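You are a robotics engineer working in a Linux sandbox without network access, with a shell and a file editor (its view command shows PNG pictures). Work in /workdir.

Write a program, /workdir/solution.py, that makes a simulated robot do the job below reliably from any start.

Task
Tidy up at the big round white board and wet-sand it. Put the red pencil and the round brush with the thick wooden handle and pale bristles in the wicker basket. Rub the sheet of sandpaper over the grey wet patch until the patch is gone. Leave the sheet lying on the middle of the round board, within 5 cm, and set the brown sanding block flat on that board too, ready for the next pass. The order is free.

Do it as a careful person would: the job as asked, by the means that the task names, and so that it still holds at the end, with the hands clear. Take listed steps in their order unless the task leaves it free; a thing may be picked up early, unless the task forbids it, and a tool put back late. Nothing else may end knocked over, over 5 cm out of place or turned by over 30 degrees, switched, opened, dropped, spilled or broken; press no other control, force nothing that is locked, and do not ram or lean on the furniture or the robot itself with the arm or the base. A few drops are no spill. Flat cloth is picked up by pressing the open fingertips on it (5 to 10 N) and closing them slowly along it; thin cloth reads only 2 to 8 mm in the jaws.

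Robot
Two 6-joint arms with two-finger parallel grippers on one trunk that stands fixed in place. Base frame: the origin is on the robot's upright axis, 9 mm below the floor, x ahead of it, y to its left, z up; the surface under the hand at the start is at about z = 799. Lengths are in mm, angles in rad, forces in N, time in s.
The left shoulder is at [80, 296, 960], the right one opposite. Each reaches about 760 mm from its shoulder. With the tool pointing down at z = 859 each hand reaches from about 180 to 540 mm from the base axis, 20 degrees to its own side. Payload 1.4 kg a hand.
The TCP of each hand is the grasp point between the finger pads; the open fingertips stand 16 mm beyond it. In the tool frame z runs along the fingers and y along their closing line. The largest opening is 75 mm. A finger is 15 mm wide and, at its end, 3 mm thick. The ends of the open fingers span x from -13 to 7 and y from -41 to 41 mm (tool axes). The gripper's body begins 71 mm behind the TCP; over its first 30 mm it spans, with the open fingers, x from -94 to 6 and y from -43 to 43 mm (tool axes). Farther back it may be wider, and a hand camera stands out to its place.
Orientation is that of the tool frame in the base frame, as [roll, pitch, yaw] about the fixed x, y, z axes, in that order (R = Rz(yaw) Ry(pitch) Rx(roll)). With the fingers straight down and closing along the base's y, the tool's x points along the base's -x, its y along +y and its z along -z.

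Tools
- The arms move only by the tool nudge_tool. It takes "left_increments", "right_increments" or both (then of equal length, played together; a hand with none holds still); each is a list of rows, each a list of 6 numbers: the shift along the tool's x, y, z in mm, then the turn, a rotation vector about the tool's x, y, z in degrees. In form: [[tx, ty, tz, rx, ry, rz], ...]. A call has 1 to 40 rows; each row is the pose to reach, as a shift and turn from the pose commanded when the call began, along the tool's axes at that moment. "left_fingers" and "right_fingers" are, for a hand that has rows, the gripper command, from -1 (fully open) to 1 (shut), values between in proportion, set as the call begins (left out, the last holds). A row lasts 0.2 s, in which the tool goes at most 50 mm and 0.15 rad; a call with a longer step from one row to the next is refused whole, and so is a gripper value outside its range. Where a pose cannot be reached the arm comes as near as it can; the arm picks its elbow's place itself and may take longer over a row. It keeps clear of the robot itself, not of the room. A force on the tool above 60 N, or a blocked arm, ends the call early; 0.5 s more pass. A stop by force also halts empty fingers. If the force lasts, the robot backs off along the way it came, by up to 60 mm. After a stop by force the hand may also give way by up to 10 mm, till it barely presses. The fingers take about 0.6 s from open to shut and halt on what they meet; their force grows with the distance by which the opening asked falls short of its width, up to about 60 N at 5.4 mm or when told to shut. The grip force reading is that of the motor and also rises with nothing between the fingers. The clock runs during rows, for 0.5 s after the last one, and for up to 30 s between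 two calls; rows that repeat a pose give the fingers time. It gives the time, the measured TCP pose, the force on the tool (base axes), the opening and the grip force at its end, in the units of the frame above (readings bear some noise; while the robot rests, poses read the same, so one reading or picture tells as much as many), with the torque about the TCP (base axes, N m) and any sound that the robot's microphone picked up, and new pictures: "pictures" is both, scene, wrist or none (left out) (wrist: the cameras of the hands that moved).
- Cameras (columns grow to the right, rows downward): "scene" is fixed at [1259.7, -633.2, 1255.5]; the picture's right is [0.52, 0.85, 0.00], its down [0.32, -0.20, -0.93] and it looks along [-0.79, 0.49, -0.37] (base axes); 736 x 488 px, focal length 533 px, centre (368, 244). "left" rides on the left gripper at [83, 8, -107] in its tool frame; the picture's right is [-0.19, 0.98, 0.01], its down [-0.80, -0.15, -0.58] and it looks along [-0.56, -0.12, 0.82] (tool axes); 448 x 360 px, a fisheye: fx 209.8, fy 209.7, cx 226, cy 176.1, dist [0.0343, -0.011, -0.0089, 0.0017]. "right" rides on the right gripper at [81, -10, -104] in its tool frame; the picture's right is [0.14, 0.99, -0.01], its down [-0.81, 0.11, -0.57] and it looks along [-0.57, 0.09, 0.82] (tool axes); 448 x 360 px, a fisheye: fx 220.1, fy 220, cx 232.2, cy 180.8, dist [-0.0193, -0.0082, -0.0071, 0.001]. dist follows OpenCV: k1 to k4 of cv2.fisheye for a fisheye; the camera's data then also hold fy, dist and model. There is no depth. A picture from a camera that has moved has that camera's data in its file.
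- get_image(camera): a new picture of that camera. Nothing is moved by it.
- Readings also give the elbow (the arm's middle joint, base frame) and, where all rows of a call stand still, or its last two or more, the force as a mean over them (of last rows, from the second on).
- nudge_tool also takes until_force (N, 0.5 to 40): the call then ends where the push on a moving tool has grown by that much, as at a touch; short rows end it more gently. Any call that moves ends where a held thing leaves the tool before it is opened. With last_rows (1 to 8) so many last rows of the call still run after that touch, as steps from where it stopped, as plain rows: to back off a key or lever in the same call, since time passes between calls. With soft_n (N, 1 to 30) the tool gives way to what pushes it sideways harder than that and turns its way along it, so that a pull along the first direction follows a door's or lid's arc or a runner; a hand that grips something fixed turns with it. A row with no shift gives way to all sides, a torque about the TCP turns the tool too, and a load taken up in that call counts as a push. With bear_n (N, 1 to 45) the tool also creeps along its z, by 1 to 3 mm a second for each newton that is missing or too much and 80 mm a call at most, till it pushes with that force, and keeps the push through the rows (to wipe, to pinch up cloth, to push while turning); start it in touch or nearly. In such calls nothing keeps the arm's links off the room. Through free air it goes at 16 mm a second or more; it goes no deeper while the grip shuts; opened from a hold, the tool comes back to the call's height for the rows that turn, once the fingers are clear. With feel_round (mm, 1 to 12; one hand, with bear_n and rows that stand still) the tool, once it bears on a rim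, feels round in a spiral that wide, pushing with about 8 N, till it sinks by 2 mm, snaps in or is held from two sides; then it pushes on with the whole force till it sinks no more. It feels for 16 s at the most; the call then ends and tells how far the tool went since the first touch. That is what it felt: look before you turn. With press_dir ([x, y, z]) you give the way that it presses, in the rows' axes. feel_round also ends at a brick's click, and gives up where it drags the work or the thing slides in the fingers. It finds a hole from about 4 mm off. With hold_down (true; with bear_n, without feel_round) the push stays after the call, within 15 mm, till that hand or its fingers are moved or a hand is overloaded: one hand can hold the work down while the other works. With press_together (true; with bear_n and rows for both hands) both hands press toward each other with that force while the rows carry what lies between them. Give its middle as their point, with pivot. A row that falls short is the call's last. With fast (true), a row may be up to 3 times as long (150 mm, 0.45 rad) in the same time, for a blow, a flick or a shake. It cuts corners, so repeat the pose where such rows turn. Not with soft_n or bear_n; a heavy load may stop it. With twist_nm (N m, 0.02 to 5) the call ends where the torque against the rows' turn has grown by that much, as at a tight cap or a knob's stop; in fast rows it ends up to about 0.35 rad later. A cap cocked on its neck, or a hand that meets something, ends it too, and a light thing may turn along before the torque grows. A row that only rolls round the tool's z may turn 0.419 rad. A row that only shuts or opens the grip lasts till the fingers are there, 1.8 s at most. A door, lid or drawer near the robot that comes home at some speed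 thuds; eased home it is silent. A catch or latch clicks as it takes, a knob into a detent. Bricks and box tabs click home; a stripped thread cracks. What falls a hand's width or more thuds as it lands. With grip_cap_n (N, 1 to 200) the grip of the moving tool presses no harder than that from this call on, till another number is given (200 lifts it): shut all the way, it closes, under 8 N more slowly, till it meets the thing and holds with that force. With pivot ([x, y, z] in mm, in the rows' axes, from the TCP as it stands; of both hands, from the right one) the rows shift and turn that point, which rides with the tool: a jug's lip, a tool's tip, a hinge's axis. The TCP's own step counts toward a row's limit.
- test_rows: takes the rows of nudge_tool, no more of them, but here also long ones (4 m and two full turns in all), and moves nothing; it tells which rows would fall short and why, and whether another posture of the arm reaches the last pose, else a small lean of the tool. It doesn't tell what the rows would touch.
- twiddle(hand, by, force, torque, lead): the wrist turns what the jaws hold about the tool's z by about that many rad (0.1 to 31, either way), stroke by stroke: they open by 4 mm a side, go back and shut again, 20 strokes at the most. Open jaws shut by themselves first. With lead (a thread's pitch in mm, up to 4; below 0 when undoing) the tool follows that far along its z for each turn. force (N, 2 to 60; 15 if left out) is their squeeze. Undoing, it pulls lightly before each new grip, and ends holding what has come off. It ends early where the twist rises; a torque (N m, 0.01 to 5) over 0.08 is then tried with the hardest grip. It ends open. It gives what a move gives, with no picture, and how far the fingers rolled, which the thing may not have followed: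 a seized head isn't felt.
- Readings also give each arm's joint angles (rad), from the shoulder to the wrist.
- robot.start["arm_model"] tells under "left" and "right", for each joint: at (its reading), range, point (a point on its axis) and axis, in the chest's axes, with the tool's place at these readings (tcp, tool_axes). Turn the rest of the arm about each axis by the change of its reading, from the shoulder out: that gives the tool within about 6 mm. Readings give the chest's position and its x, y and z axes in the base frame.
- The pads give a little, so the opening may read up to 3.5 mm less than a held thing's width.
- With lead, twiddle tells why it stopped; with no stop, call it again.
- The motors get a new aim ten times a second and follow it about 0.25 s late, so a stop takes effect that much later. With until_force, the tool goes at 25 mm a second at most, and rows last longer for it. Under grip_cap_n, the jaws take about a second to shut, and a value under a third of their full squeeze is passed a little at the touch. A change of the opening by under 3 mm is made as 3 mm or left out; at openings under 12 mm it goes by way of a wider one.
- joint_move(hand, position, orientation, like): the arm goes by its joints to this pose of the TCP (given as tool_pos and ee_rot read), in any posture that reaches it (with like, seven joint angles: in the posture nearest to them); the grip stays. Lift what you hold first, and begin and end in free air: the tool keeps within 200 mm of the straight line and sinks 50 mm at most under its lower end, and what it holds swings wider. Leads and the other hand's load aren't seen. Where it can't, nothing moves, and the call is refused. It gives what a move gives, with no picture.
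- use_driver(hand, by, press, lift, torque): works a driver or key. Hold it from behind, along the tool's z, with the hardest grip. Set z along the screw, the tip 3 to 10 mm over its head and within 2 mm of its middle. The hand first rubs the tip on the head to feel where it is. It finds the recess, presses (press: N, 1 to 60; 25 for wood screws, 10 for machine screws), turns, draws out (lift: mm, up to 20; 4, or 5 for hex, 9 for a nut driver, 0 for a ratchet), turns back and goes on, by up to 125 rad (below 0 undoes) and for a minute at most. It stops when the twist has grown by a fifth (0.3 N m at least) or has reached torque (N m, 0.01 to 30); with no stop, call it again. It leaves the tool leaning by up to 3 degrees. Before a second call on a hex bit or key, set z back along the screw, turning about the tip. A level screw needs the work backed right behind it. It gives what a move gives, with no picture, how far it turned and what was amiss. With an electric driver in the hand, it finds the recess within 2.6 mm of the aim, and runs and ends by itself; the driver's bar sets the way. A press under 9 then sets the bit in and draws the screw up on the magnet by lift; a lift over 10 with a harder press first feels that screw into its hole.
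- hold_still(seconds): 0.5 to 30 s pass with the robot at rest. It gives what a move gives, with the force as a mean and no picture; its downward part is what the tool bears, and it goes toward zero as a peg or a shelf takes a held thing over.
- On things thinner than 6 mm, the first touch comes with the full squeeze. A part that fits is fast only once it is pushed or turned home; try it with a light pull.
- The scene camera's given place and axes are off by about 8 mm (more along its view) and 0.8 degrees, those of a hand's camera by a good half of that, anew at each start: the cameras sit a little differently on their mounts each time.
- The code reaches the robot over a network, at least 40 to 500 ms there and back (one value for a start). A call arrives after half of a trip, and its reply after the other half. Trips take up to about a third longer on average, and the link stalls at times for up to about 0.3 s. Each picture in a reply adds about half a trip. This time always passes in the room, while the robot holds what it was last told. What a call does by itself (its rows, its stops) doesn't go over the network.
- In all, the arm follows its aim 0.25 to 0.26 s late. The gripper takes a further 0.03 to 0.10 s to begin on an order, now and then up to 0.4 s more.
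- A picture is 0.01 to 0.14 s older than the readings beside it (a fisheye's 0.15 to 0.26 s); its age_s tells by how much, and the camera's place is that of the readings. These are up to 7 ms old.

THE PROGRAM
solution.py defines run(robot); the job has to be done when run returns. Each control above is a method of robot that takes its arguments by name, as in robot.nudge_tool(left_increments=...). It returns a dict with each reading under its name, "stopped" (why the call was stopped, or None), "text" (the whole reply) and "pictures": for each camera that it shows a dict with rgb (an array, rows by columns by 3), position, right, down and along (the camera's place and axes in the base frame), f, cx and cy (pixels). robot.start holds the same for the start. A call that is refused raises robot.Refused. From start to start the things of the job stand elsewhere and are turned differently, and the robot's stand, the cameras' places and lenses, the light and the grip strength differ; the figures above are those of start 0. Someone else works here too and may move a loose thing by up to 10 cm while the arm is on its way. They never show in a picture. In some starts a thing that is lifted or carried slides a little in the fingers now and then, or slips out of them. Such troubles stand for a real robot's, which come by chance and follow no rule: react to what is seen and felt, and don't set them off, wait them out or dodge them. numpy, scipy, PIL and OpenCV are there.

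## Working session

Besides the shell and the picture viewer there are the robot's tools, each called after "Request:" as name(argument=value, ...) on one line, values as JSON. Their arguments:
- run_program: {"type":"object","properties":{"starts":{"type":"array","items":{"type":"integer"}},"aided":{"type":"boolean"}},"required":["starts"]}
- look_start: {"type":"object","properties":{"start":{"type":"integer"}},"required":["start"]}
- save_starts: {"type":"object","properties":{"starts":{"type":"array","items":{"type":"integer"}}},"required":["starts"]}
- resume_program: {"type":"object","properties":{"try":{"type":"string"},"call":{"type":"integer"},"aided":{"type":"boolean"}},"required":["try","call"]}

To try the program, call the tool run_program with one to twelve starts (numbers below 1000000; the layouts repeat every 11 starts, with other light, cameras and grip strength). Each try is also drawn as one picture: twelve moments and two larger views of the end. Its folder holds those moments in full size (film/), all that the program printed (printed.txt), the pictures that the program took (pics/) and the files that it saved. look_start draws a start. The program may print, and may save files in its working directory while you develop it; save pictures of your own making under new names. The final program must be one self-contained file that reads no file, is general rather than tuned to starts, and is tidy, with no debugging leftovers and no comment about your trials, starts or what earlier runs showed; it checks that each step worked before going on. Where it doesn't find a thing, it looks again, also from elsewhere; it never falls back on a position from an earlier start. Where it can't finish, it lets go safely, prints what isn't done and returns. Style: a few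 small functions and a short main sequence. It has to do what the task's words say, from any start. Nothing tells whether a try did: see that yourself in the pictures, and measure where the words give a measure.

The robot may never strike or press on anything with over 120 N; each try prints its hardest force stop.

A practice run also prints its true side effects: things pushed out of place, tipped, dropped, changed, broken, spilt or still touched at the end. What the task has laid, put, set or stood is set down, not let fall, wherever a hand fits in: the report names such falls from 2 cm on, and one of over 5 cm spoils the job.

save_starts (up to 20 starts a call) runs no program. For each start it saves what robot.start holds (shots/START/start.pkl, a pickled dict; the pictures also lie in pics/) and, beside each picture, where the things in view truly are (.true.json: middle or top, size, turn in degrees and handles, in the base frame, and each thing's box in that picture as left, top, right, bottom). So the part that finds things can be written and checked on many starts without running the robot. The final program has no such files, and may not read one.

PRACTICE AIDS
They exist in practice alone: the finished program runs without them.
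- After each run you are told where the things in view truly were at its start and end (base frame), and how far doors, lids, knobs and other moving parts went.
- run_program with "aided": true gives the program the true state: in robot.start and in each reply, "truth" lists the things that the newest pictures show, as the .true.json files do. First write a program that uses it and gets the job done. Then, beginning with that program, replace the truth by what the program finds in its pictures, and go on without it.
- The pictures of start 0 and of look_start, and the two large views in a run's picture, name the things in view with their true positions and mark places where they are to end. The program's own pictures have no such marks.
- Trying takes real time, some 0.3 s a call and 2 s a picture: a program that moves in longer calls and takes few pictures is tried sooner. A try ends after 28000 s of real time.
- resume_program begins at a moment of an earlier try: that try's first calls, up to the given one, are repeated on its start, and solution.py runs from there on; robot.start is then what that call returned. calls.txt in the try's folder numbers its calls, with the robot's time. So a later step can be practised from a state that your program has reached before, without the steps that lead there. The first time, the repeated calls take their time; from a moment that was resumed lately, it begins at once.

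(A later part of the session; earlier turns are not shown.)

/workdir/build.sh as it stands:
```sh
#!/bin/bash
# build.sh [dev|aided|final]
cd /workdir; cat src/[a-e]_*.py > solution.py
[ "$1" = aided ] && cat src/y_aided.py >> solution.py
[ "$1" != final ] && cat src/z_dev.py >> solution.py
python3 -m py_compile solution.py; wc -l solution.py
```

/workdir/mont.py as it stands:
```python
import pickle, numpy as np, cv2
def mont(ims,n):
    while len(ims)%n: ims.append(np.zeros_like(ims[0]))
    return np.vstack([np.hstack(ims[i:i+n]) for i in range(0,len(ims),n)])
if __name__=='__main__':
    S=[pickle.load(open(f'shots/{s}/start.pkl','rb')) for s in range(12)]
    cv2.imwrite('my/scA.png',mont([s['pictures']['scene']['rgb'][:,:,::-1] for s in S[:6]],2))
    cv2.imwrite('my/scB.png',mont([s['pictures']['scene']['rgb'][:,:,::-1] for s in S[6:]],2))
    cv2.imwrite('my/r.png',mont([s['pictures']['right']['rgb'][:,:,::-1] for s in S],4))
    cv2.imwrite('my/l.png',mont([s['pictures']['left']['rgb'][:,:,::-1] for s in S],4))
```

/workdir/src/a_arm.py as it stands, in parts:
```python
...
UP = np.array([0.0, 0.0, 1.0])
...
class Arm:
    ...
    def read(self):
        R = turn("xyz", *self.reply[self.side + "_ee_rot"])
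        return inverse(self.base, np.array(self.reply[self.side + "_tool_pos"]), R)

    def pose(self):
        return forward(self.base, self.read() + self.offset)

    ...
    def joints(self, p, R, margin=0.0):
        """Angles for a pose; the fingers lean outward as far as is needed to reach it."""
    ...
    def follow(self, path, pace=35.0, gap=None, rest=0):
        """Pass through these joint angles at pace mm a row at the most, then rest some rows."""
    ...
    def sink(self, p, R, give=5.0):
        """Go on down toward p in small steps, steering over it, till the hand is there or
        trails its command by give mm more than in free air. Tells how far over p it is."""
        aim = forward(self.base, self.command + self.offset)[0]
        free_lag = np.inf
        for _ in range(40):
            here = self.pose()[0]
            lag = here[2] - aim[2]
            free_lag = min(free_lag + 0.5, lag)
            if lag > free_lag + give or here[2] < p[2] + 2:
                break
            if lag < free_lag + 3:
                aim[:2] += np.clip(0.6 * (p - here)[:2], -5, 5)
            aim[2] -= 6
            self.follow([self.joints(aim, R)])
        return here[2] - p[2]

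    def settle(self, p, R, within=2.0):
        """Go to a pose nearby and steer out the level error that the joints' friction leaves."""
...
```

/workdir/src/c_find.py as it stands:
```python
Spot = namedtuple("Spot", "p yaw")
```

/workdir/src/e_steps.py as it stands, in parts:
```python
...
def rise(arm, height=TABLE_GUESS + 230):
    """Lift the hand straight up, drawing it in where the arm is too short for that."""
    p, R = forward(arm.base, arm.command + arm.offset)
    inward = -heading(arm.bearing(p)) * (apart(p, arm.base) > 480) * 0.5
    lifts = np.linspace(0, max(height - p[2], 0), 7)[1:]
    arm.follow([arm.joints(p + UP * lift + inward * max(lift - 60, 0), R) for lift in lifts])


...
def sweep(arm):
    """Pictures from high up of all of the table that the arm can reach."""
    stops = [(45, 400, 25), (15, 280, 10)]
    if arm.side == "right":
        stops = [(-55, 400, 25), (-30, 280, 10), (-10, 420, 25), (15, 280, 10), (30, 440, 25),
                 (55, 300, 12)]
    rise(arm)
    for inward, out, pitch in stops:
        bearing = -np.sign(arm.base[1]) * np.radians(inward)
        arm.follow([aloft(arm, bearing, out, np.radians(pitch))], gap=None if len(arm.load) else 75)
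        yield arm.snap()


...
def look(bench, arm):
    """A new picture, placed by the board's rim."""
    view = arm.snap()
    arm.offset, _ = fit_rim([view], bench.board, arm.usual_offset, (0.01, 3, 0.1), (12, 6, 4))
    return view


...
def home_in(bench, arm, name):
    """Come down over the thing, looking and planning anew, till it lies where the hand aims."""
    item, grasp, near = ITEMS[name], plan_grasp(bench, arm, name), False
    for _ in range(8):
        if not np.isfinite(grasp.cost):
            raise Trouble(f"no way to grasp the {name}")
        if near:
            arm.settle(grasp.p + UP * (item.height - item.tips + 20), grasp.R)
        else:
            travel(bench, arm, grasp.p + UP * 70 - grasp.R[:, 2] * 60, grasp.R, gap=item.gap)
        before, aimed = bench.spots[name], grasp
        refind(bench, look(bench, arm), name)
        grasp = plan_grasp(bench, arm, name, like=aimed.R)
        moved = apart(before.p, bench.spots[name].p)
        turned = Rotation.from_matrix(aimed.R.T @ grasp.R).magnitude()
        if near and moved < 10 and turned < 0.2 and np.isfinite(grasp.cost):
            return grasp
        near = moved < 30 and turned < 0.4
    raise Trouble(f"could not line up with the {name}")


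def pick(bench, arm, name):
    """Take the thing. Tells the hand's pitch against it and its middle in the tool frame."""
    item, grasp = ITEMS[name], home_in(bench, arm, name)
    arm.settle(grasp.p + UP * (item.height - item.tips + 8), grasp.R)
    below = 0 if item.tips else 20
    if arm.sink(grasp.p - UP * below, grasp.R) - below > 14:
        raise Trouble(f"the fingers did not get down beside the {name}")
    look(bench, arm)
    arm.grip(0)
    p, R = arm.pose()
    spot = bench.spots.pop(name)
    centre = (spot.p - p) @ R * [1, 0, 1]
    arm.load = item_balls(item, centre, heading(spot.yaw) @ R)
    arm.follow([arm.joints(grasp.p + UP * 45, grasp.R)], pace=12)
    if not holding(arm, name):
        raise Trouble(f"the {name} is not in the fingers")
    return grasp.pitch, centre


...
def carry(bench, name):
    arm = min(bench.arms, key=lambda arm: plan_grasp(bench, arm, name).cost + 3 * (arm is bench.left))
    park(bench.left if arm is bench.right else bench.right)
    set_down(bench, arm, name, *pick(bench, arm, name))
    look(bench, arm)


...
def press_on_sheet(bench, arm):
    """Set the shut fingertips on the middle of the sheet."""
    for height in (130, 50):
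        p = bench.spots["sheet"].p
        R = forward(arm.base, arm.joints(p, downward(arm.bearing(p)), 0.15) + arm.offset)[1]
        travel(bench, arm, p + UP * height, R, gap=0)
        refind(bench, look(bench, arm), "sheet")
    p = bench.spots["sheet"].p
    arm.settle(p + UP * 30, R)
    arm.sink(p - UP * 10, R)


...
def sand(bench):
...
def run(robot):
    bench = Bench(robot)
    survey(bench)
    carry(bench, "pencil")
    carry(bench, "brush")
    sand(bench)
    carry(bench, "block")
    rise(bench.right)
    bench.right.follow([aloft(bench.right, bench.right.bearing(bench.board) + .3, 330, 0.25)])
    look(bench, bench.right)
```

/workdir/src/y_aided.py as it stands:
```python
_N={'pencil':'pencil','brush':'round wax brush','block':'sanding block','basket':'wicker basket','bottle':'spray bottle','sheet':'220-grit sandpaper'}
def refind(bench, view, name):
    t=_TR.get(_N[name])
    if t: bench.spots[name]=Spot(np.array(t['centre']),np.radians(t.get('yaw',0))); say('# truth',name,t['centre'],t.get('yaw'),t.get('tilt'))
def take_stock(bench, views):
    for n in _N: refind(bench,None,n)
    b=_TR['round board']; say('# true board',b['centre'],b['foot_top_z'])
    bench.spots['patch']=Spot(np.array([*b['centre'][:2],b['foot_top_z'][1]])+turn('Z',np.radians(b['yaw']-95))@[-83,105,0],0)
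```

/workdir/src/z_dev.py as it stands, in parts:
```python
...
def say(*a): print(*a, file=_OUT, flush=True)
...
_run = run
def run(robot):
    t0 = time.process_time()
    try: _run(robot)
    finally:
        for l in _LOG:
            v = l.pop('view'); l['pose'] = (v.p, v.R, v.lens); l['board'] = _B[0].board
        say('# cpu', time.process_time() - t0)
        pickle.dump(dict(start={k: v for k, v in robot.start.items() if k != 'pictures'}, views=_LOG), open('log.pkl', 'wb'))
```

View /workdir/my/a.png

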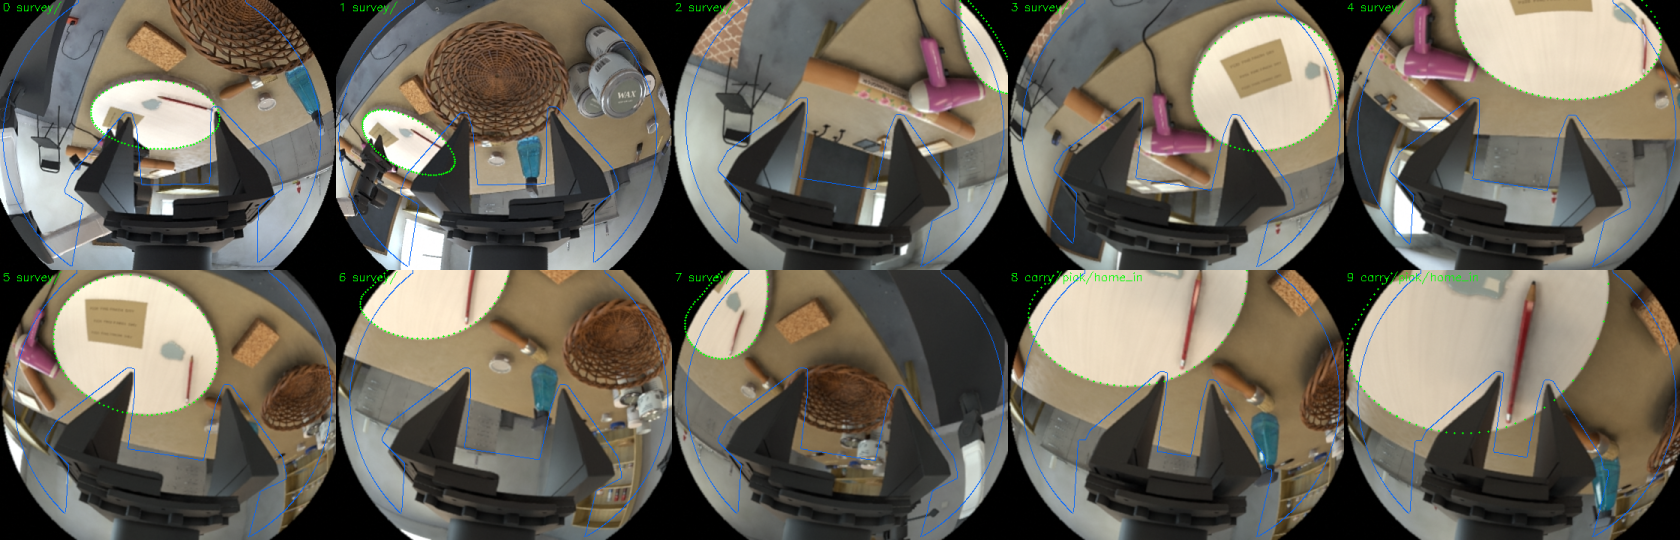

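```bash
cd /workdir && cat > ed.py <<'E'
import glob
def sub(a,b,n=1):
    hits=[f for f in sorted(glob.glob('/workdir/src/*.py')) if a in open(f).read()]
    assert len(hits)==1,(hits,a[:60])
    s=open(hits[0]).read(); assert s.count(a)==n,(s.count(a),a[:60]); open(hits[0],'w').write(s.replace(a,b))
def between(a,b,new):
    hits=[f for f in sorted(glob.glob('/workdir/src/[a-e]*.py')) if a in open(f).read()]
    assert len(hits)==1,(hits,a)
    s=open(hits[0]).read(); i=s.index(a); j=s.index(b,i+len(a)) if b else len(s); open(hits[0],'w').write(s[:i]+new+s[j:])
E
python3 - <<'E'
from ed import *
between('        free_lag = np.inf','        return here[2] - p[2]','''        here, free_lag = self.pose()[0], 8.0
        for _ in range(40):
            if here[2] - aim[2] < free_lag + 2:
                aim[:2] += np.clip(0.6 * (p - here)[:2], -5, 5)
            aim[2] -= 5
            self.follow([self.joints(aim, R)])
            before, here = here, self.pose()[0]
            if before[2] - here[2] > 3.5:
                free_lag = here[2] - aim[2]
            if here[2] - aim[2] > free_lag + give or here[2] < p[2] + 2:
                break
''')
sub('''[(45, 400, 25), (15, 280, 10)]''','''[(42, 370, 18), (15, 280, 10)]''')
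sub('''[(-55, 400, 25), (-30, 280, 10), (-10, 420, 25), (15, 280, 10), (30, 440, 25),
                 (55, 300, 12)]''','''[(-50, 330, 14), (-15, 300, 10), (15, 250, 5), (25, 390, 20), (55, 280, 10)]''')
sub("Spot(np.array(t['centre']),","Spot(np.array(t['centre'])+_G[0],")
sub("    for n in _N: refind(bench,None,n)\n    b=_TR['round board'];","    b=_TR['round board']; _G.append(bench.board-[*b['centre'][:2],b['foot_top_z'][1]])\n    for n in _N: refind(bench,None,n)\n   ")
sub("np.array([*b['centre'][:2],b['foot_top_z'][1]])+turn","bench.board+turn")
sub("def refind(bench, view, name):","_G=[]\ndef refind(bench, view, name):")
sub("    try: _run(robot)\n","    try: _run(robot)\n    except Exception as e: say(traceback.format_exc()); print('CRASH', repr(e))\n")
E
bash build.sh aided
```

```text
733 solution.py
```

Request:
run_program(starts=[2,5,1,0], aided=true)

```text
start 2: the program ran to its end; ended at 86 s after 61 calls; force stops 0; side effects: none; picture: runs/008_start2/film.png
truly, at the start (base frame, mm): pencil middle [537.0, -139.0, 824.0], turned -161.0 degrees; wicker basket middle [406.0, 170.0, 841.0], turned 103.0 degrees; round wax brush middle [604.0, 22.0, 814.0], turned 84.0 degrees; 220-grit sandpaper middle [433.0, -354.0, 821.0], its own corners [[500.0, -416.0, 820.0], [481.0, -277.0, 820.0], [367.0, -292.0, 820.0], [386.0, -431.0, 820.0]], 100% lying open; round board middle [543.0, -313.0, 807.0], turned 94.0 degrees; sanding block middle [366.0, -49.0, 810.0], turned 177.0 degrees; wood primer tin lid middle [473.0, 367.0, 895.0], turned 52.0 degrees; wood primer tin middle [473.0, 367.0, 844.0], turned 52.0 degrees; wax tin middle [410.0, 397.0, 927.0], turned 86.0 degrees; wax tin lid middle [410.0, 397.0, 960.0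], turned 86.0 degrees; top coat tin lid middle [386.0, 431.0, 895.0], turned 74.0 degrees; top coat tin middle [386.0, 431.0, 844.0], turned 74.0 degrees; teal paint jar lid middle [540.0, 461.0, 851.0], turned 130.0 degrees; teal paint jar middle [540.0, 461.0, 825.0], turned 130.0 degrees; spray bottle middle [681.0, 173.0, 871.0], turned 94.0 degrees; dryer heat switch middle [468.0, -589.0, 815.0], slid to 14.0 (shut 0.0, open 14.0)
truly, at the end (base frame, mm): pencil middle [406.0, 175.0, 825.0], turned -60.0 degrees; wicker basket middle [409.0, 178.0, 841.0], turned 102.0 degrees; round wax brush middle [604.0, 22.0, 814.0], turned 84.0 degrees; 220-grit sandpaper middle [433.0, -354.0, 821.0], its own corners [[500.0, -416.0, 821.0], [481.0, -277.0, 820.0], [367.0, -292.0, 821.0], [386.0, -431.0, 820.0]], 100% lying open; round board middle [543.0, -313.0, 807.0], turned 94.0 degrees; sanding block middle [366.0, -49.0, 810.0], turned 177.0 degrees; portion cup lid middle [719.0, 35.0, 828.0], turned 94.0 degrees; portion cup middle [719.0, 35.0, 811.0], turned 94.0 degrees; spray bottle middle [681.0, 173.0, 871.0], turned 94.0 degrees; spray head middle [690.0, 173.0, 958.0], turned 94.0 degrees; spray trigger middle [715.0, 175.0, 939.0], turned to -0.0 degrees (shut 0.0, open 18.0); dryer heat switch middle [468.0, -589.0, 815.0], slid to 14.0 (shut 0.0, open 14.0); wood primer tin middle [473.0, 367.0, 844.0], turned 52.0 degrees; wood primer tin lid middle [473.0, 367.0, 895.0], turned 52.0 degrees; hair dryer middle [529.0, -596.0, 819.0], turned 57.0 degrees
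truly, parts that move: dryer heat switch slides from 0 (shut) to 14 (open) mm: 14 at the start, 14 to 14 on the way, 14 at the end; dryer speed switch slides from 0 (shut) to 14 (open) mm: 0 at the start, 0 to 0 on the way, 0 at the end; spray trigger turns from 0 (shut) to 18 (open) degrees: -0 at the start, -0 to -0 on the way, -0 at the end
CRASH Trouble('the fingers did not get down beside the brush')

start 5: the program ran to its end; ended at 73 s after 52 calls; force stops 0; side effects: the hand isn't clear of wax brush; picture: runs/008_start5/film.png
truly, at the start (base frame, mm): pencil middle [522.0, -239.0, 828.0], turned -146.0 degrees; wicker basket middle [427.0, 73.0, 845.0], turned 96.0 degrees; round wax brush middle [609.0, -40.0, 818.0], turned 79.0 degrees; 220-grit sandpaper middle [381.0, -415.0, 825.0], its own corners [[439.0, -484.0, 825.0], [439.0, -344.0, 825.0], [324.0, -345.0, 825.0], [324.0, -485.0, 825.0]], 100% lying open; round board middle [496.0, -388.0, 812.0], turned 86.0 degrees; sanding block middle [350.0, -110.0, 814.0], turned 166.0 degrees; top coat tin middle [435.0, 370.0, 849.0], turned 66.0 degrees; wax tin middle [455.0, 333.0, 931.0], turned 78.0 degrees; wax tin lid middle [455.0, 333.0, 964.0], turned 78.0 degrees; wood primer tin lid middle [514.0, 295.0, 899.0], turned 44.0 degrees; wood primer tin middle [514.0, 295.0, 849.0], turned 44.0 degrees; dark wax jar lid middle [495.0, 476.0, 864.0], turned -91.0 degrees; dark wax jar middle [495.0, 476.0, 834.0], turned -91.0 degrees; teal paint jar lid middle [602.0, 407.0, 856.0], turned 103.0 degrees; teal paint jar middle [602.0, 407.0, 830.0], turned 103.0 degrees; dryer heat switch middle [385.0, -653.0, 819.0], slid to 14.0 (shut 0.0, open 14.0)
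truly, at the end (base frame, mm): pencil middle [427.0, 69.0, 828.0], turned -61.0 degrees; wicker basket middle [427.0, 73.0, 845.0], turned 96.0 degrees; round wax brush middle [609.0, -40.0, 818.0], turned 79.0 degrees; 220-grit sandpaper middle [381.0, -415.0, 825.0], its own corners [[439.0, -484.0, 825.0], [439.0, -344.0, 825.0], [324.0, -345.0, 825.0], [324.0, -485.0, 825.0]], 100% lying open; round board middle [496.0, -388.0, 812.0], turned 86.0 degrees; sanding block middle [350.0, -110.0, 814.0], turned 166.0 degrees; portion cup lid middle [715.0, -66.0, 832.0], turned 86.0 degrees; portion cup middle [715.0, -66.0, 815.0], turned 86.0 degrees; spray bottle middle [694.0, 75.0, 876.0], turned 86.0 degrees; wax tin lid middle [455.0, 333.0, 964.0], turned 78.0 degrees; top coat tin lid middle [435.0, 370.0, 899.0], turned 66.0 degrees; wax tin middle [455.0, 333.0, 931.0], turned 78.0 degrees; spray head middle [704.0, 75.0, 962.0], turned 86.0 degrees; spray trigger middle [729.0, 73.0, 943.0], turned to -0.0 degrees (shut 0.0, open 18.0); top coat tin middle [435.0, 370.0, 849.0], turned 66.0 degrees; dark wax jar lid middle [495.0, 476.0, 864.0], turned -91.0 degrees
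truly, parts that move: dryer heat switch slides from 0 (shut) to 14 (open) mm: 14 at the start, 14 to 14 on the way, 14 at the end; dryer speed switch slides from 0 (shut) to 14 (open) mm: 0 at the start, 0 to 0 on the way, 0 at the end; spray trigger turns from 0 (shut) to 18 (open) degrees: -0 at the start, -0 to -0 on the way, -0 at the end
CRASH Trouble('the fingers did not get down beside the brush')

start 1: the program ran to its end; ended at 93 s after 68 calls; force stops 0; side effects: none; picture: runs/008_start1/film.png
truly, at the start (base frame, mm): pencil middle [495.0, -595.0, 822.0], turned -2.0 degrees; wicker basket middle [423.0, -253.0, 839.0], turned 89.0 degrees; round wax brush middle [523.0, -451.0, 812.0], turned 164.0 degrees; 220-grit sandpaper middle [361.0, -761.0, 819.0], its own corners [[416.0, -832.0, 819.0], [421.0, -693.0, 819.0], [306.0, -689.0, 819.0], [301.0, -829.0, 819.0]], 100% lying open; round board middle [476.0, -738.0, 806.0], turned 84.0 degrees; sanding block middle [336.0, -444.0, 808.0], turned -179.0 degrees; cotton rag middle [466.0, 418.0, 794.0], its own corners [[579.0, 295.0, 794.0], [588.0, 520.0, 796.0], [367.0, 532.0, 794.0], [358.0, 307.0, 794.0]], 100% lying open; dark wax jar lid middle [483.0, 124.0, 861.0], turned -125.0 degrees; dark wax jar middle [483.0, 124.0, 829.0], turned -125.0 degrees; white paint jar lid middle [643.0, 221.0, 881.0], turned 55.0 degrees; white paint jar middle [643.0, 221.0, 839.0], turned 55.0 degrees; top coat tin lid middle [442.0, 22.0, 893.0], turned 64.0 degrees; top coat tin middle [442.0, 22.0, 843.0], turned 64.0 degrees; rinse pot middle [672.0, 424.0, 847.0], turned 84.0 degrees; wax tin middle [460.0, -16.0, 925.0], turned 76.0 degrees; wax tin lid middle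 [460.0, -16.0, 958.0], turned 76.0 degrees
truly, at the end (base frame, mm): pencil middle [427.0, -245.0, 820.0], turned 63.0 degrees; wicker basket middle [423.0, -253.0, 839.0], turned 89.0 degrees; round wax brush middle [548.0, -463.0, 812.0], turned 163.0 degrees; 220-grit sandpaper middle [361.0, -761.0, 819.0], its own corners [[416.0, -832.0, 819.0], [421.0, -693.0, 819.0], [306.0, -689.0, 819.0], [301.0, -829.0, 819.0]], 100% lying open; round board middle [476.0, -738.0, 806.0], turned 84.0 degrees; sanding block middle [336.0, -444.0, 808.0], turned -179.0 degrees; portion cup lid middle [707.0, -424.0, 826.0], turned 84.0 degrees; portion cup middle [707.0, -424.0, 809.0], turned 84.0 degrees; spray head middle [700.0, -283.0, 956.0], turned 84.0 degrees; spray bottle middle [691.0, -282.0, 870.0], turned 84.0 degrees; spray trigger middle [725.0, -285.0, 937.0], turned to -0.0 degrees (shut 0.0, open 18.0); cotton rag middle [466.0, 418.0, 794.0], its own corners [[579.0, 295.0, 794.0], [588.0, 520.0, 796.0], [367.0, 532.0, 794.0], [358.0, 307.0, 794.0]], 100% lying open; wood primer tin lid middle [518.0, -56.0, 893.0], turned 42.0 degrees; wood primer tin middle [518.0, -56.0, 843.0], turned 42.0 degrees; dark wax jar lid middle [483.0, 124.0, 861.0], turned -125.0 degrees; wax tin middle [460.0, -16.0, 925.0], turned 76.0 degrees
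truly, parts that move: dryer heat switch slides from 0 (shut) to 14 (open) mm: 14 at the start, 14 to 14 on the way, 14 at the end; spray trigger turns from 0 (shut) to 18 (open) degrees: -0 at the start, -0 to -0 on the way, -0 at the end
CRASH Trouble('stopped in row 6 (right hand): the held thing left the tool; the commanded pose is now the measured one')

start 0: the program ran to its end; ended at 84 s after 54 calls; force stops 0; side effects: none; picture: runs/008_start0/film.png
truly, at the start (base frame, mm): pencil middle [544.0, -111.0, 828.0], turned 9.0 degrees; wicker basket middle [392.0, 159.0, 845.0], turned 98.0 degrees; round wax brush middle [556.0, 47.0, 818.0], turned -92.0 degrees; 220-grit sandpaper middle [426.0, -341.0, 825.0], its own corners [[494.0, -402.0, 824.0], [472.0, -263.0, 824.0], [358.0, -281.0, 824.0], [380.0, -420.0, 824.0]], 100% lying open; round board middle [535.0, -298.0, 811.0], turned 95.0 degrees; sanding block middle [352.0, -46.0, 814.0], turned -160.0 degrees; wood primer tin lid middle [449.0, 380.0, 899.0], turned 53.0 degrees; wood primer tin middle [449.0, 380.0, 848.0], turned 53.0 degrees; wax tin middle [385.0, 408.0, 931.0], turned 87.0 degrees; wax tin lid middle [385.0, 408.0, 964.0], turned 87.0 degrees; top coat tin lid middle [360.0, 442.0, 899.0], turned 75.0 degrees; top coat tin middle [360.0, 442.0, 848.0], turned 75.0 degrees; spray bottle middle [661.0, 190.0, 875.0], turned 95.0 degrees; teal paint jar lid middle [518.0, 478.0, 855.0], turned 108.0 degrees; spray head middle [670.0, 191.0, 962.0], turned 95.0 degrees; teal paint jar middle [518.0, 478.0, 829.0], turned 108.0 degrees
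truly, at the end (base frame, mm): pencil middle [387.0, 147.0, 829.0], turned 134.0 degrees; wicker basket middle [394.0, 157.0, 845.0], turned 98.0 degrees; round wax brush middle [556.0, 47.0, 818.0], turned -92.0 degrees; 220-grit sandpaper middle [426.0, -341.0, 825.0], its own corners [[494.0, -402.0, 824.0], [472.0, -263.0, 824.0], [358.0, -281.0, 824.0], [380.0, -420.0, 824.0]], 100% lying open; round board middle [535.0, -298.0, 811.0], turned 95.0 degrees; sanding block middle [352.0, -46.0, 814.0], turned -160.0 degrees; portion cup lid middle [703.0, 54.0, 832.0], turned 95.0 degrees; portion cup middle [703.0, 54.0, 815.0], turned 95.0 degrees; spray bottle middle [661.0, 190.0, 875.0], turned 95.0 degrees; spray head middle [670.0, 191.0, 962.0], turned 95.0 degrees; spray trigger middle [695.0, 193.0, 943.0], turned to -0.0 degrees (shut 0.0, open 18.0); dryer heat switch middle [466.0, -576.0, 819.0], slid to 14.0 (shut 0.0, open 14.0); wood primer tin middle [449.0, 380.0, 848.0], turned 53.0 degrees; wood primer tin lid middle [449.0, 380.0, 899.0], turned 53.0 degrees; hair dryer middle [527.0, -581.0, 823.0], turned 58.0 degrees; wax tin middle [385.0, 408.0, 931.0], turned 87.0 degrees
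truly, parts that move: dryer heat switch slides from 0 (shut) to 14 (open) mm: 14 at the start, 14 to 14 on the way, 14 at the end; spray trigger turns from 0 (shut) to 18 (open) degrees: -0 at the start, -0 to -0 on the way, -0 at the end; dryer speed switch slides from 0 (shut) to 14 (open) mm: 0 at the start, 0 to 0 on the way, 0 at the end
CRASH Trouble('the fingers did not get down beside the brush')
```

```bash
cd /workdir && for s in 2 5 0; do awk '/home_in brush/{f=1} /Traceback/{f=0} f' runs/008_start$s/out.txt | sed 's/  */ /g; s/carry.pick.//; s/F \[.*//' | cut -c1-130 | sed -n '1p;2p;3p;4p;$p'; done; awk '/home_in brush/{f=1} /Traceback/{f=0} f' runs/008_start1/out.txt | sed 's/  */ /g; s/carry.pick.//' | cut -c1-230 | tail -6;  awk '/home_in pencil/{f=1} /home_in brush/{f=0} f' runs/008_start2/out.txt | grep set_down | sed 's/  */ /g; s/carry.set_down.//' | cut -c1-130
```

```text
# home_in brush left cost 4.3 [613.7 8.5 817.8] zaxis [ 17.2 -16.6 -51.7] pitch -15
 l settle t81 [612.3 11.3 863.4] e [-1.4 2.9 -0.6] 
 l settle t82 [617.4 8.2 872.9] e [2.5 1.8 9.1] 
 l settle t82 [611.3 9.9 858.7] e [-0.5 3.3 -5.3] 
 l sink t86 [618.1 6.3 854.8] e [ 2.3 -0.9 11.1] 
# home_in brush right cost 8.0 [592. -83.9 813.4] zaxis [ 13.4 21.9 -50.9] pitch 25
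 r settle t71 [592.9 -84.5 859.8] e [ 1. -0.6 0.4] 
 r sink t72 [591.9 -84.6 850.9] e [ 0.6 -1.1 -3.6] 
 r sink t72 [590.1 -84.7 842.5] e [-1.2 -1.6 -7. ] 
 r sink t73 [591.2 -84.5 842.8] e [-1.2 -1.9 -1.7] 
# home_in brush left cost 4.5 [547.8 23.2 814.8] zaxis [ 19.5 -0.7 -53.6] pitch 0
 l settle t81 [547. 22.4 865.6] e [-0.6 -0.9 4.9] 
 l sink t82 [547.3 22.2 861.6] e [-0.8 -1.6 5.9] 
 l sink t83 [544.9 24.5 848.9] e [-3.5 0.1 -1.9] 
 l sink t84 [547. 23.5 849. ] e [-3.1 -0.1 3.3] 
 r sink t86 [ 535.9 -458.6 809. ] e [ 2.1 -0.3 14.6] F [1.7, -0.9, 5.6] w 64.0 
 r look/snap t87 [ 535.9 -458.6 809. ] e [ 2.1 -0.3 14.6] F [2.1, 0.2, 5.3] w 64.0 
# fit_rim v14 [-0.7 -0. 0.1 -0. -2.1 -1.3] [ 474.7 -741.6 811.4] shift [-0.4 0.6 -1.3]
 r grip t89 [ 536.8 -458. 808.7] e [ 2.4 -0.3 14.6] F [-5.5, 1.5, 2.9] w 26.4 
 r t91 [ 533.6 -457.9 842.2] e [-1.8 0.7 -6.2] F [-6.0, 1.6, -2.0] w 26.4 
 r carry/set_down/travel t93 [ 531.2 -428.5 920.3] e [ 96.5 -178.2 -17.3] F [-0.2, -0.5, -0.6] w 0.0 ['stopped in row 6 (right hand): the held thing left the tool; the commanded pose is now the measured one']
 r travel t48 [422.5 146.6 941.7] e [-0.8 -1.3 -4.5] F [1.9, 3.2, 1.3] w 6.2 
 r look/snap t49 [422.5 146.6 941.7] e [-0.8 -1.3 -4.5] F [2.6, 2.6, 0.8] w 6.2 
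 r t51 [422.8 147.8 874.6] e [-0.4 0.2 8.2] F [1.4, 1.9, 0.8] w 6.2 
 r sink t52 [423.7 148. 871.3] e [0.2 0.5 9.9] F [0.9, 0.7, 2.3] w 6.2 
 r sink t53 [423. 147.9 865.8] e [-0.5 0.4 9.4] F [-0.7, -0.5, 1.6] w 6.2 
 r sink t54 [423.8 148.2 860. ] e [0.1 0.8 8.6] F [0.7, 0.4, 1.7] w 6.2 
 r sink t54 [423.6 149.1 854.6] e [0.1 1.9 8.2] F [1.1, 2.2, 0.8] w 6.2 
 r sink t55 [424.5 149. 850.1] e [1.3 2.7 8.6] F [2.1, 2.6, 1.7] w 6.2 
 r sink t56 [427.2 152.4 849.8] e [ 4.7 7. 13. ] F [3.0, 3.8, 3.5] w 6.2 
 r sink t57 [429.4 154.9 849.4] e [ 6.9 9.6 17.5] F [3.7, 5.1, 4.3] w 6.2 
 r let_go t58 [427.9 155.7 849.6] e [1.2 3.5 6.1] F [-6.0, -8.4, 1.0] w 6.2 
 r let_go/grip t60 [428.3 154.4 849.5] e [1.6 2.2 6. ] F [-3.7, -5.0, -0.2] w 22.2 
 r let_go t61 [425.3 150.5 874.7] e [-1.6 -2.1 -8.5] F [5.4, 7.5, -0.7] w 22.2 
 r let_go/rise t63 [422. 145.4 957. ] e [ 1.4 0.7 -6.3] F [5.6, 6.7, 1.9] w 22.2 
```

```bash
cd /workdir && python3 - <<'E'
from ed import *
sub("free_lag = here[2] - aim[2]\n","free_lag = max(here[2] - aim[2], 8.0)\n")
sub("if here[2] - aim[2] > free_lag + give or here[2] < p[2] + 2:\n                break",
"stalls = stalls + 1 if here[2] - aim[2] > free_lag + 1 else 0\n            if stalls > 1 and here[2] - aim[2] > free_lag + give or here[2] < p[2] + 2:\n                break")
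sub("here, free_lag = self.pose()[0], 8.0","here, free_lag, stalls = self.pose()[0], 8.0, 0")
sub("            if here[2] - aim[2] < free_lag + 2:\n","            if not stalls:\n")
sub("np.clip(0.6 * (p - here)[:2], -5, 5)","np.clip(0.4 * (p - here)[:2], -4, 4)")
sub("arm.settle(grasp.p + UP * (item.height - item.tips + 20), grasp.R)","arm.follow([arm.joints(grasp.p + UP * (item.height - item.tips + 22), grasp.R)], 15)")
sub("item.tips + 8), grasp.R)","item.tips + 10), grasp.R, (item.gap - item.width) / 6)")
sub('''    carry(bench, "pencil")
    carry(bench, "brush")
    sand(bench)
    carry(bench, "block")
''','''    for name in ("pencil", "brush", "patch", "block"):
        for _ in range(3):
            try:
                sand(bench) if name == "patch" else carry(bench, name)
                break
            except Trouble as e:
                print(name, e)
                for arm in bench.arms:
                    arm.load = np.zeros((0, 4))
                    rise(arm)
                refind(bench, look(bench, bench.right), name)
''')
sub("arm.settle(p + UP * 30, R)","arm.settle(p + UP * 32, R, 5)")
E
sed -i "s#^def rundir.*#def rundir(k): return glob.glob('/workdir/runs/%03d_start%s'%(int(str(k).split('_')[0]),(str(k)+'_*').split('_')[1]))[0]#" dev.py; bash build.sh aided
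```

```text
741 solution.py
```

Request:
run_program(starts=[16,12,11,3,6,10], aided=true)

```text
start 16: the program ran to its end; ended at 226 s after 134 calls; force stops 0; side effects: none; picture: runs/009_start16/film.png
truly, at the start (base frame, mm): pencil middle [522.0, -239.0, 828.0], turned -146.0 degrees; wicker basket middle [427.0, 73.0, 845.0], turned 96.0 degrees; round wax brush middle [609.0, -40.0, 818.0], turned 79.0 degrees; 220-grit sandpaper middle [381.0, -415.0, 825.0], its own corners [[439.0, -484.0, 825.0], [439.0, -344.0, 825.0], [324.0, -345.0, 825.0], [324.0, -485.0, 825.0]], 100% lying open; round board middle [496.0, -388.0, 812.0], turned 86.0 degrees; sanding block middle [350.0, -110.0, 814.0], turned 166.0 degrees; top coat tin lid middle [435.0, 370.0, 899.0], turned 66.0 degrees; top coat tin middle [435.0, 370.0, 849.0], turned 66.0 degrees; wax tin middle [455.0, 333.0, 931.0], turned 78.0 degrees; wax tin lid middle [455.0, 333.0, 964.0], turned 78.0 degrees; wood primer tin lid middle [514.0, 295.0, 899.0], turned 44.0 degrees; wood primer tin middle [514.0, 295.0, 849.0], turned 44.0 degrees; dark wax jar lid middle [495.0, 476.0, 864.0], turned -91.0 degrees; dark wax jar middle [495.0, 476.0, 834.0], turned -91.0 degrees; teal paint jar lid middle [602.0, 407.0, 856.0], turned 103.0 degrees; teal paint jar middle [602.0, 407.0, 830.0], turned 103.0 degrees
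truly, at the end (base frame, mm): pencil middle [434.0, 73.0, 827.0], turned -56.0 degrees; wicker basket middle [433.0, 76.0, 845.0], turned 98.0 degrees; round wax brush middle [440.0, 73.0, 841.0], turned 83.0 degrees; 220-grit sandpaper middle [490.0, -376.0, 825.0], its own corners [[573.0, -413.0, 825.0], [510.0, -288.0, 825.0], [407.0, -340.0, 825.0], [470.0, -465.0, 825.0]], 100% lying open; round board middle [495.0, -388.0, 812.0], turned 86.0 degrees; sanding block middle [496.0, -539.0, 839.0], turned 179.0 degrees; wax tin lid middle [455.0, 333.0, 964.0], turned 78.0 degrees; top coat tin lid middle [435.0, 370.0, 899.0], turned 66.0 degrees; wax tin middle [455.0, 333.0, 931.0], turned 78.0 degrees; top coat tin middle [435.0, 370.0, 849.0], turned 66.0 degrees; dark wax jar lid middle [495.0, 476.0, 864.0], turned -91.0 degrees; wood primer tin lid middle [514.0, 295.0, 899.0], turned 44.0 degrees; dark wax jar middle [495.0, 476.0, 834.0], turned -91.0 degrees; wood primer tin middle [514.0, 295.0, 849.0], turned 44.0 degrees; teal paint jar lid middle [602.0, 407.0, 856.0], turned 103.0 degrees; teal paint jar middle [602.0, 407.0, 830.0], turned 103.0 degrees
truly, parts that move: dryer heat switch slides from 0 (shut) to 14 (open) mm: 14 at the start, 14 to 14 on the way, 14 at the end; dryer speed switch slides from 0 (shut) to 14 (open) mm: 0 at the start, 0 to 0 on the way, 0 at the end; spray trigger turns from 0 (shut) to 18 (open) degrees: -0 at the start, -0 to -0 on the way, -0 at the end

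start 12: the program ran to its end; ended at 204 s after 137 calls; force stops 0; side effects: none; picture: runs/009_start12/film.png
truly, at the start (base frame, mm): pencil middle [495.0, -595.0, 822.0], turned -2.0 degrees; wicker basket middle [423.0, -253.0, 839.0], turned 89.0 degrees; round wax brush middle [523.0, -451.0, 812.0], turned 164.0 degrees; 220-grit sandpaper middle [361.0, -761.0, 819.0], its own corners [[416.0, -832.0, 819.0], [421.0, -693.0, 819.0], [306.0, -689.0, 819.0], [301.0, -829.0, 819.0]], 100% lying open; round board middle [476.0, -738.0, 806.0], turned 84.0 degrees; sanding block middle [336.0, -444.0, 808.0], turned -179.0 degrees; cotton rag middle [466.0, 418.0, 794.0], its own corners [[579.0, 295.0, 794.0], [588.0, 520.0, 796.0], [367.0, 532.0, 794.0], [358.0, 307.0, 794.0]], 100% lying open; dark wax jar lid middle [483.0, 124.0, 861.0], turned -125.0 degrees; dark wax jar middle [483.0, 124.0, 829.0], turned -125.0 degrees; white paint jar lid middle [643.0, 221.0, 881.0], turned 55.0 degrees; white paint jar middle [643.0, 221.0, 839.0], turned 55.0 degrees; top coat tin lid middle [442.0, 22.0, 893.0], turned 64.0 degrees; top coat tin middle [442.0, 22.0, 843.0], turned 64.0 degrees; rinse pot middle [672.0, 424.0, 847.0], turned 84.0 degrees; wax tin middle [460.0, -16.0, 925.0], turned 76.0 degrees; wax tin lid middle [460.0, -16.0, 958.0], turned 76.0 degrees
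truly, at the end (base frame, mm): pencil middle [441.0, -272.0, 821.0], turned 74.0 degrees; wicker basket middle [423.0, -254.0, 839.0], turned 89.0 degrees; round wax brush middle [422.0, -247.0, 833.0], turned -157.0 degrees; 220-grit sandpaper middle [468.0, -723.0, 819.0], its own corners [[558.0, -731.0, 819.0], [458.0, -633.0, 819.0], [377.0, -715.0, 819.0], [477.0, -813.0, 819.0]], 100% lying open; round board middle [476.0, -738.0, 806.0], turned 84.0 degrees; sanding block middle [394.0, -593.0, 833.0], turned -150.0 degrees; cotton rag middle [466.0, 418.0, 794.0], its own corners [[579.0, 295.0, 794.0], [588.0, 520.0, 796.0], [367.0, 532.0, 794.0], [358.0, 307.0, 794.0]], 100% lying open; dark wax jar lid middle [483.0, 124.0, 861.0], turned -125.0 degrees; spray head middle [700.0, -283.0, 956.0], turned 84.0 degrees; dark wax jar middle [483.0, 124.0, 829.0], turned -125.0 degrees; portion cup lid middle [707.0, -424.0, 826.0], turned 84.0 degrees; rinse pot middle [672.0, 424.0, 847.0], turned 84.0 degrees; spray trigger middle [725.0, -285.0, 937.0], turned to -0.0 degrees (shut 0.0, open 18.0); white paint jar lid middle [643.0, 221.0, 881.0], turned 55.0 degrees; portion cup middle [707.0, -424.0, 809.0], turned 84.0 degrees; spray bottle middle [691.0, -282.0, 870.0], turned 84.0 degrees
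truly, parts that move: dryer heat switch slides from 0 (shut) to 14 (open) mm: 14 at the start, 14 to 14 on the way, 14 at the end; spray trigger turns from 0 (shut) to 18 (open) degrees: -0 at the start, -0 to -0 on the way, -0 at the end; dryer speed switch slides from 0 (shut) to 14 (open) mm: 0 at the start, 0 to 0 on the way, 0 at the end

start 11: the program ran to its end; ended at 259 s after 158 calls; force stops 0; side effects: none; picture: runs/009_start11/film.png
truly, at the start (base frame, mm): pencil middle [544.0, -111.0, 828.0], turned 9.0 degrees; wicker basket middle [392.0, 159.0, 845.0], turned 98.0 degrees; round wax brush middle [556.0, 47.0, 818.0], turned -92.0 degrees; 220-grit sandpaper middle [426.0, -341.0, 825.0], its own corners [[494.0, -402.0, 824.0], [472.0, -263.0, 824.0], [358.0, -281.0, 824.0], [380.0, -420.0, 824.0]], 100% lying open; round board middle [535.0, -298.0, 811.0], turned 95.0 degrees; sanding block middle [352.0, -46.0, 814.0], turned -160.0 degrees; wood primer tin lid middle [449.0, 380.0, 899.0], turned 53.0 degrees; wood primer tin middle [449.0, 380.0, 848.0], turned 53.0 degrees; wax tin middle [385.0, 408.0, 931.0], turned 87.0 degrees; wax tin lid middle [385.0, 408.0, 964.0], turned 87.0 degrees; top coat tin lid middle [360.0, 442.0, 899.0], turned 75.0 degrees; top coat tin middle [360.0, 442.0, 848.0], turned 75.0 degrees; spray bottle middle [661.0, 190.0, 875.0], turned 95.0 degrees; teal paint jar lid middle [518.0, 478.0, 855.0], turned 108.0 degrees; spray head middle [670.0, 191.0, 962.0], turned 95.0 degrees; teal paint jar middle [518.0, 478.0, 829.0], turned 108.0 degrees
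truly, at the end (base frame, mm): pencil middle [386.0, 148.0, 828.0], turned 119.0 degrees; wicker basket middle [390.0, 154.0, 845.0], turned 98.0 degrees; round wax brush middle [386.0, 156.0, 841.0], turned -1.0 degrees; 220-grit sandpaper middle [526.0, -284.0, 824.0], its own corners [[605.0, -329.0, 824.0], [555.0, -198.0, 824.0], [448.0, -238.0, 824.0], [497.0, -369.0, 824.0]], 100% lying open; round board middle [535.0, -298.0, 811.0], turned 95.0 degrees; sanding block middle [538.0, -446.0, 839.0], turned 178.0 degrees; wax tin lid middle [385.0, 408.0, 964.0], turned 87.0 degrees; wax tin middle [385.0, 408.0, 931.0], turned 87.0 degrees; top coat tin lid middle [360.0, 442.0, 899.0], turned 75.0 degrees; dark wax jar lid middle [351.0, 544.0, 874.0], turned -104.0 degrees; top coat tin middle [360.0, 442.0, 848.0], turned 75.0 degrees; wood primer tin lid middle [449.0, 380.0, 899.0], turned 53.0 degrees; dark wax jar middle [351.0, 544.0, 839.0], turned -104.0 degrees; wood primer tin middle [449.0, 380.0, 848.0], turned 53.0 degrees; teal paint jar lid middle [518.0, 478.0, 855.0], turned 108.0 degrees; teal paint jar middle [518.0, 478.0, 829.0], turned 108.0 degrees
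truly, parts that move: dryer heat switch slides from 0 (shut) to 14 (open) mm: 14 at the start, 14 to 14 on the way, 14 at the end; spray trigger turns from 0 (shut) to 18 (open) degrees: -0 at the start, -0 to -0 on the way, -0 at the end; dryer speed switch slides from 0 (shut) to 14 (open) mm: 0 at the start, 0 to 0 on the way, 0 at the end
brush the fingers did not get down beside the brush

start 3: the program ran to its end; ended at 220 s after 135 calls; force stops 0; side effects: none; picture: runs/009_start3/film.png
truly, at the start (base frame, mm): pencil middle [463.0, -210.0, 822.0], turned -11.0 degrees; wicker basket middle [349.0, 119.0, 838.0], turned 80.0 degrees; round wax brush middle [545.0, -28.0, 811.0], turned -89.0 degrees; 220-grit sandpaper middle [341.0, -403.0, 818.0], its own corners [[402.0, -470.0, 818.0], [394.0, -330.0, 818.0], [279.0, -337.0, 818.0], [287.0, -477.0, 818.0]], 100% lying open; round board middle [453.0, -370.0, 805.0], turned 89.0 degrees; sanding block middle [269.0, -95.0, 808.0], turned -1.0 degrees; wood primer tin lid middle [433.0, 313.0, 893.0], turned 47.0 degrees; teal paint jar lid middle [500.0, 370.0, 849.0], turned 84.0 degrees; wood primer tin middle [433.0, 313.0, 842.0], turned 47.0 degrees; teal paint jar middle [500.0, 370.0, 823.0], turned 84.0 degrees; wax tin middle [372.0, 347.0, 925.0], turned 81.0 degrees; wax tin lid middle [372.0, 347.0, 958.0], turned 81.0 degrees; top coat tin middle [350.0, 383.0, 842.0], turned 69.0 degrees; dark wax jar lid middle [428.0, 496.0, 861.0], turned -97.0 degrees; dark wax jar middle [428.0, 496.0, 829.0], turned -97.0 degrees; spray bottle middle [626.0, 104.0, 869.0], turned 89.0 degrees
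truly, at the end (base frame, mm): pencil middle [350.0, 120.0, 821.0], turned -47.0 degrees; wicker basket middle [350.0, 118.0, 838.0], turned 81.0 degrees; round wax brush middle [350.0, 118.0, 835.0], turned -121.0 degrees; 220-grit sandpaper middle [444.0, -358.0, 818.0], its own corners [[524.0, -400.0, 818.0], [469.0, -271.0, 818.0], [363.0, -316.0, 818.0], [419.0, -445.0, 818.0]], 100% lying open; round board middle [453.0, -370.0, 805.0], turned 89.0 degrees; sanding block middle [454.0, -520.0, 833.0], turned 0.0 degrees; wax tin lid middle [372.0, 347.0, 958.0], turned 81.0 degrees; top coat tin lid middle [350.0, 383.0, 893.0], turned 69.0 degrees; wax tin middle [372.0, 347.0, 925.0], turned 81.0 degrees; top coat tin middle [350.0, 383.0, 842.0], turned 69.0 degrees; dark wax jar lid middle [428.0, 496.0, 861.0], turned -97.0 degrees; wood primer tin lid middle [433.0, 313.0, 893.0], turned 47.0 degrees; dark wax jar middle [428.0, 496.0, 829.0], turned -97.0 degrees; wood primer tin middle [433.0, 313.0, 842.0], turned 47.0 degrees; teal paint jar lid middle [500.0, 370.0, 849.0], turned 84.0 degrees; teal paint jar middle [500.0, 370.0, 823.0], turned 84.0 degrees
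truly, parts that move: spray trigger turns from 0 (shut) to 18 (open) degrees: -0 at the start, -0 to -0 on the way, -0 at the end; dryer heat switch slides from 0 (shut) to 14 (open) mm: 14 at the start, 14 to 14 on the way, 14 at the end; dryer speed switch slides from 0 (shut) to 14 (open) mm: 0 at the start, 0 to 0 on the way, 0 at the end

start 6: the program ran to its end; ended at 214 s after 136 calls; force stops 0; side effects: none; picture: runs/009_start6/film.png
truly, at the start (base frame, mm): pencil middle [514.0, -154.0, 819.0], turned 26.0 degrees; wicker basket middle [392.0, 181.0, 835.0], turned 89.0 degrees; round wax brush middle [581.0, 44.0, 808.0], turned 103.0 degrees; 220-grit sandpaper middle [402.0, -355.0, 815.0], its own corners [[465.0, -420.0, 815.0], [453.0, -280.0, 815.0], [338.0, -290.0, 815.0], [350.0, -429.0, 815.0]], 100% lying open; round board middle [513.0, -319.0, 802.0], turned 91.0 degrees; sanding block middle [305.0, -33.0, 805.0], turned 21.0 degrees; wood primer tin lid middle [478.0, 363.0, 890.0], turned 49.0 degrees; wood primer tin middle [478.0, 363.0, 839.0], turned 49.0 degrees; wax tin middle [416.0, 396.0, 922.0], turned 83.0 degrees; wax tin lid middle [416.0, 396.0, 954.0], turned 83.0 degrees; top coat tin lid middle [394.0, 432.0, 890.0], turned 71.0 degrees; top coat tin middle [394.0, 432.0, 839.0], turned 71.0 degrees; spray bottle middle [675.0, 158.0, 866.0], turned 91.0 degrees; dryer heat switch middle [424.0, -592.0, 809.0], slid to 14.0 (shut 0.0, open 14.0); dark wax jar lid middle [431.0, 525.0, 862.0], turned -136.0 degrees; spray head middle [684.0, 158.0, 953.0], turned 91.0 degrees
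truly, at the end (base frame, mm): pencil middle [394.0, 184.0, 818.0], turned 138.0 degrees; wicker basket middle [392.0, 181.0, 835.0], turned 89.0 degrees; round wax brush middle [386.0, 162.0, 831.0], turned -28.0 degrees; 220-grit sandpaper middle [505.0, -309.0, 815.0], its own corners [[577.0, -364.0, 815.0], [546.0, -228.0, 815.0], [434.0, -254.0, 815.0], [465.0, -390.0, 815.0]], 100% lying open; round board middle [513.0, -319.0, 802.0], turned 91.0 degrees; sanding block middle [512.0, -470.0, 830.0], turned 0.0 degrees; wax tin lid middle [416.0, 396.0, 954.0], turned 83.0 degrees; wax tin middle [416.0, 396.0, 922.0], turned 83.0 degrees; top coat tin lid middle [394.0, 432.0, 890.0], turned 71.0 degrees; top coat tin middle [394.0, 432.0, 839.0], turned 71.0 degrees; dark wax jar lid middle [431.0, 525.0, 862.0], turned -136.0 degrees; wood primer tin lid middle [478.0, 363.0, 890.0], turned 49.0 degrees; dark wax jar middle [431.0, 525.0, 828.0], turned -136.0 degrees; wood primer tin middle [478.0, 363.0, 839.0], turned 49.0 degrees; teal paint jar lid middle [549.0, 498.0, 846.0], turned 140.0 degrees; teal paint jar middle [549.0, 498.0, 820.0], turned 140.0 degrees
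truly, parts that move: dryer heat switch slides from 0 (shut) to 14 (open) mm: 14 at the start, 14 to 14 on the way, 14 at the end; dryer speed switch slides from 0 (shut) to 14 (open) mm: 0 at the start, 0 to 0 on the way, 0 at the end; spray trigger turns from 0 (shut) to 18 (open) degrees: -0 at the start, -0 to -0 on the way, -0 at the end

start 10: the program ran to its end; ended at 238 s after 149 calls; force stops 0; side effects: none; picture: runs/009_start10/film.png
truly, at the start (base frame, mm): pencil middle [445.0, -217.0, 810.0], turned 4.0 degrees; wicker basket middle [382.0, 117.0, 826.0], turned 6.0 degrees; round wax brush middle [532.0, -43.0, 799.0], turned 78.0 degrees; 220-grit sandpaper middle [318.0, -390.0, 806.0], its own corners [[374.0, -462.0, 806.0], [377.0, -322.0, 806.0], [262.0, -319.0, 806.0], [259.0, -459.0, 806.0]], 100% lying open; round board middle [433.0, -367.0, 793.0], turned 84.0 degrees; sanding block middle [297.0, -97.0, 796.0], turned 168.0 degrees; wood primer tin lid middle [471.0, 315.0, 881.0], turned 42.0 degrees; wax tin middle [414.0, 354.0, 913.0], turned 76.0 degrees; wood primer tin middle [471.0, 315.0, 830.0], turned 42.0 degrees; wax tin lid middle [414.0, 354.0, 945.0], turned 76.0 degrees; top coat tin lid middle [395.0, 392.0, 881.0], turned 64.0 degrees; top coat tin middle [395.0, 392.0, 830.0], turned 64.0 degrees; teal paint jar lid middle [549.0, 364.0, 837.0], turned 61.0 degrees; teal paint jar middle [549.0, 364.0, 811.0], turned 61.0 degrees; dark wax jar lid middle [442.0, 483.0, 852.0], turned -109.0 degrees; spray bottle middle [646.0, 90.0, 857.0], turned 84.0 degrees
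truly, at the end (base frame, mm): pencil middle [383.0, 114.0, 811.0], turned 150.0 degrees; wicker basket middle [383.0, 116.0, 826.0], turned 6.0 degrees; round wax brush middle [532.0, -43.0, 799.0], turned 78.0 degrees; 220-grit sandpaper middle [423.0, -354.0, 806.0], its own corners [[502.0, -399.0, 806.0], [452.0, -268.0, 806.0], [345.0, -310.0, 806.0], [395.0, -440.0, 806.0]], 100% lying open; round board middle [433.0, -367.0, 793.0], turned 84.0 degrees; sanding block middle [356.0, -498.0, 821.0], turned 150.0 degrees; wax tin lid middle [414.0, 354.0, 945.0], turned 76.0 degrees; top coat tin lid middle [395.0, 392.0, 881.0], turned 64.0 degrees; wax tin middle [414.0, 354.0, 913.0], turned 76.0 degrees; dark wax jar lid middle [442.0, 483.0, 852.0], turned -109.0 degrees; top coat tin middle [395.0, 392.0, 830.0], turned 64.0 degrees; wood primer tin lid middle [471.0, 315.0, 881.0], turned 42.0 degrees; dark wax jar middle [442.0, 483.0, 819.0], turned -109.0 degrees; wood primer tin middle [471.0, 315.0, 830.0], turned 42.0 degrees; teal paint jar lid middle [549.0, 364.0, 837.0], turned 61.0 degrees; teal paint jar middle [549.0, 364.0, 811.0], turned 61.0 degrees
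truly, parts that move: dryer heat switch slides from 0 (shut) to 14 (open) mm: 14 at the start, 14 to 14 on the way, 14 at the end; spray trigger turns from 0 (shut) to 18 (open) degrees: -0 at the start, -0 to -0 on the way, -0 at the end; dryer speed switch slides from 0 (shut) to 14 (open) mm: 0 at the start, 0 to 0 on the way, 0 at the end
brush the fingers did not get down beside the brush
brush the fingers did not get down beside the brush
brush the fingers did not get down beside the brush
```

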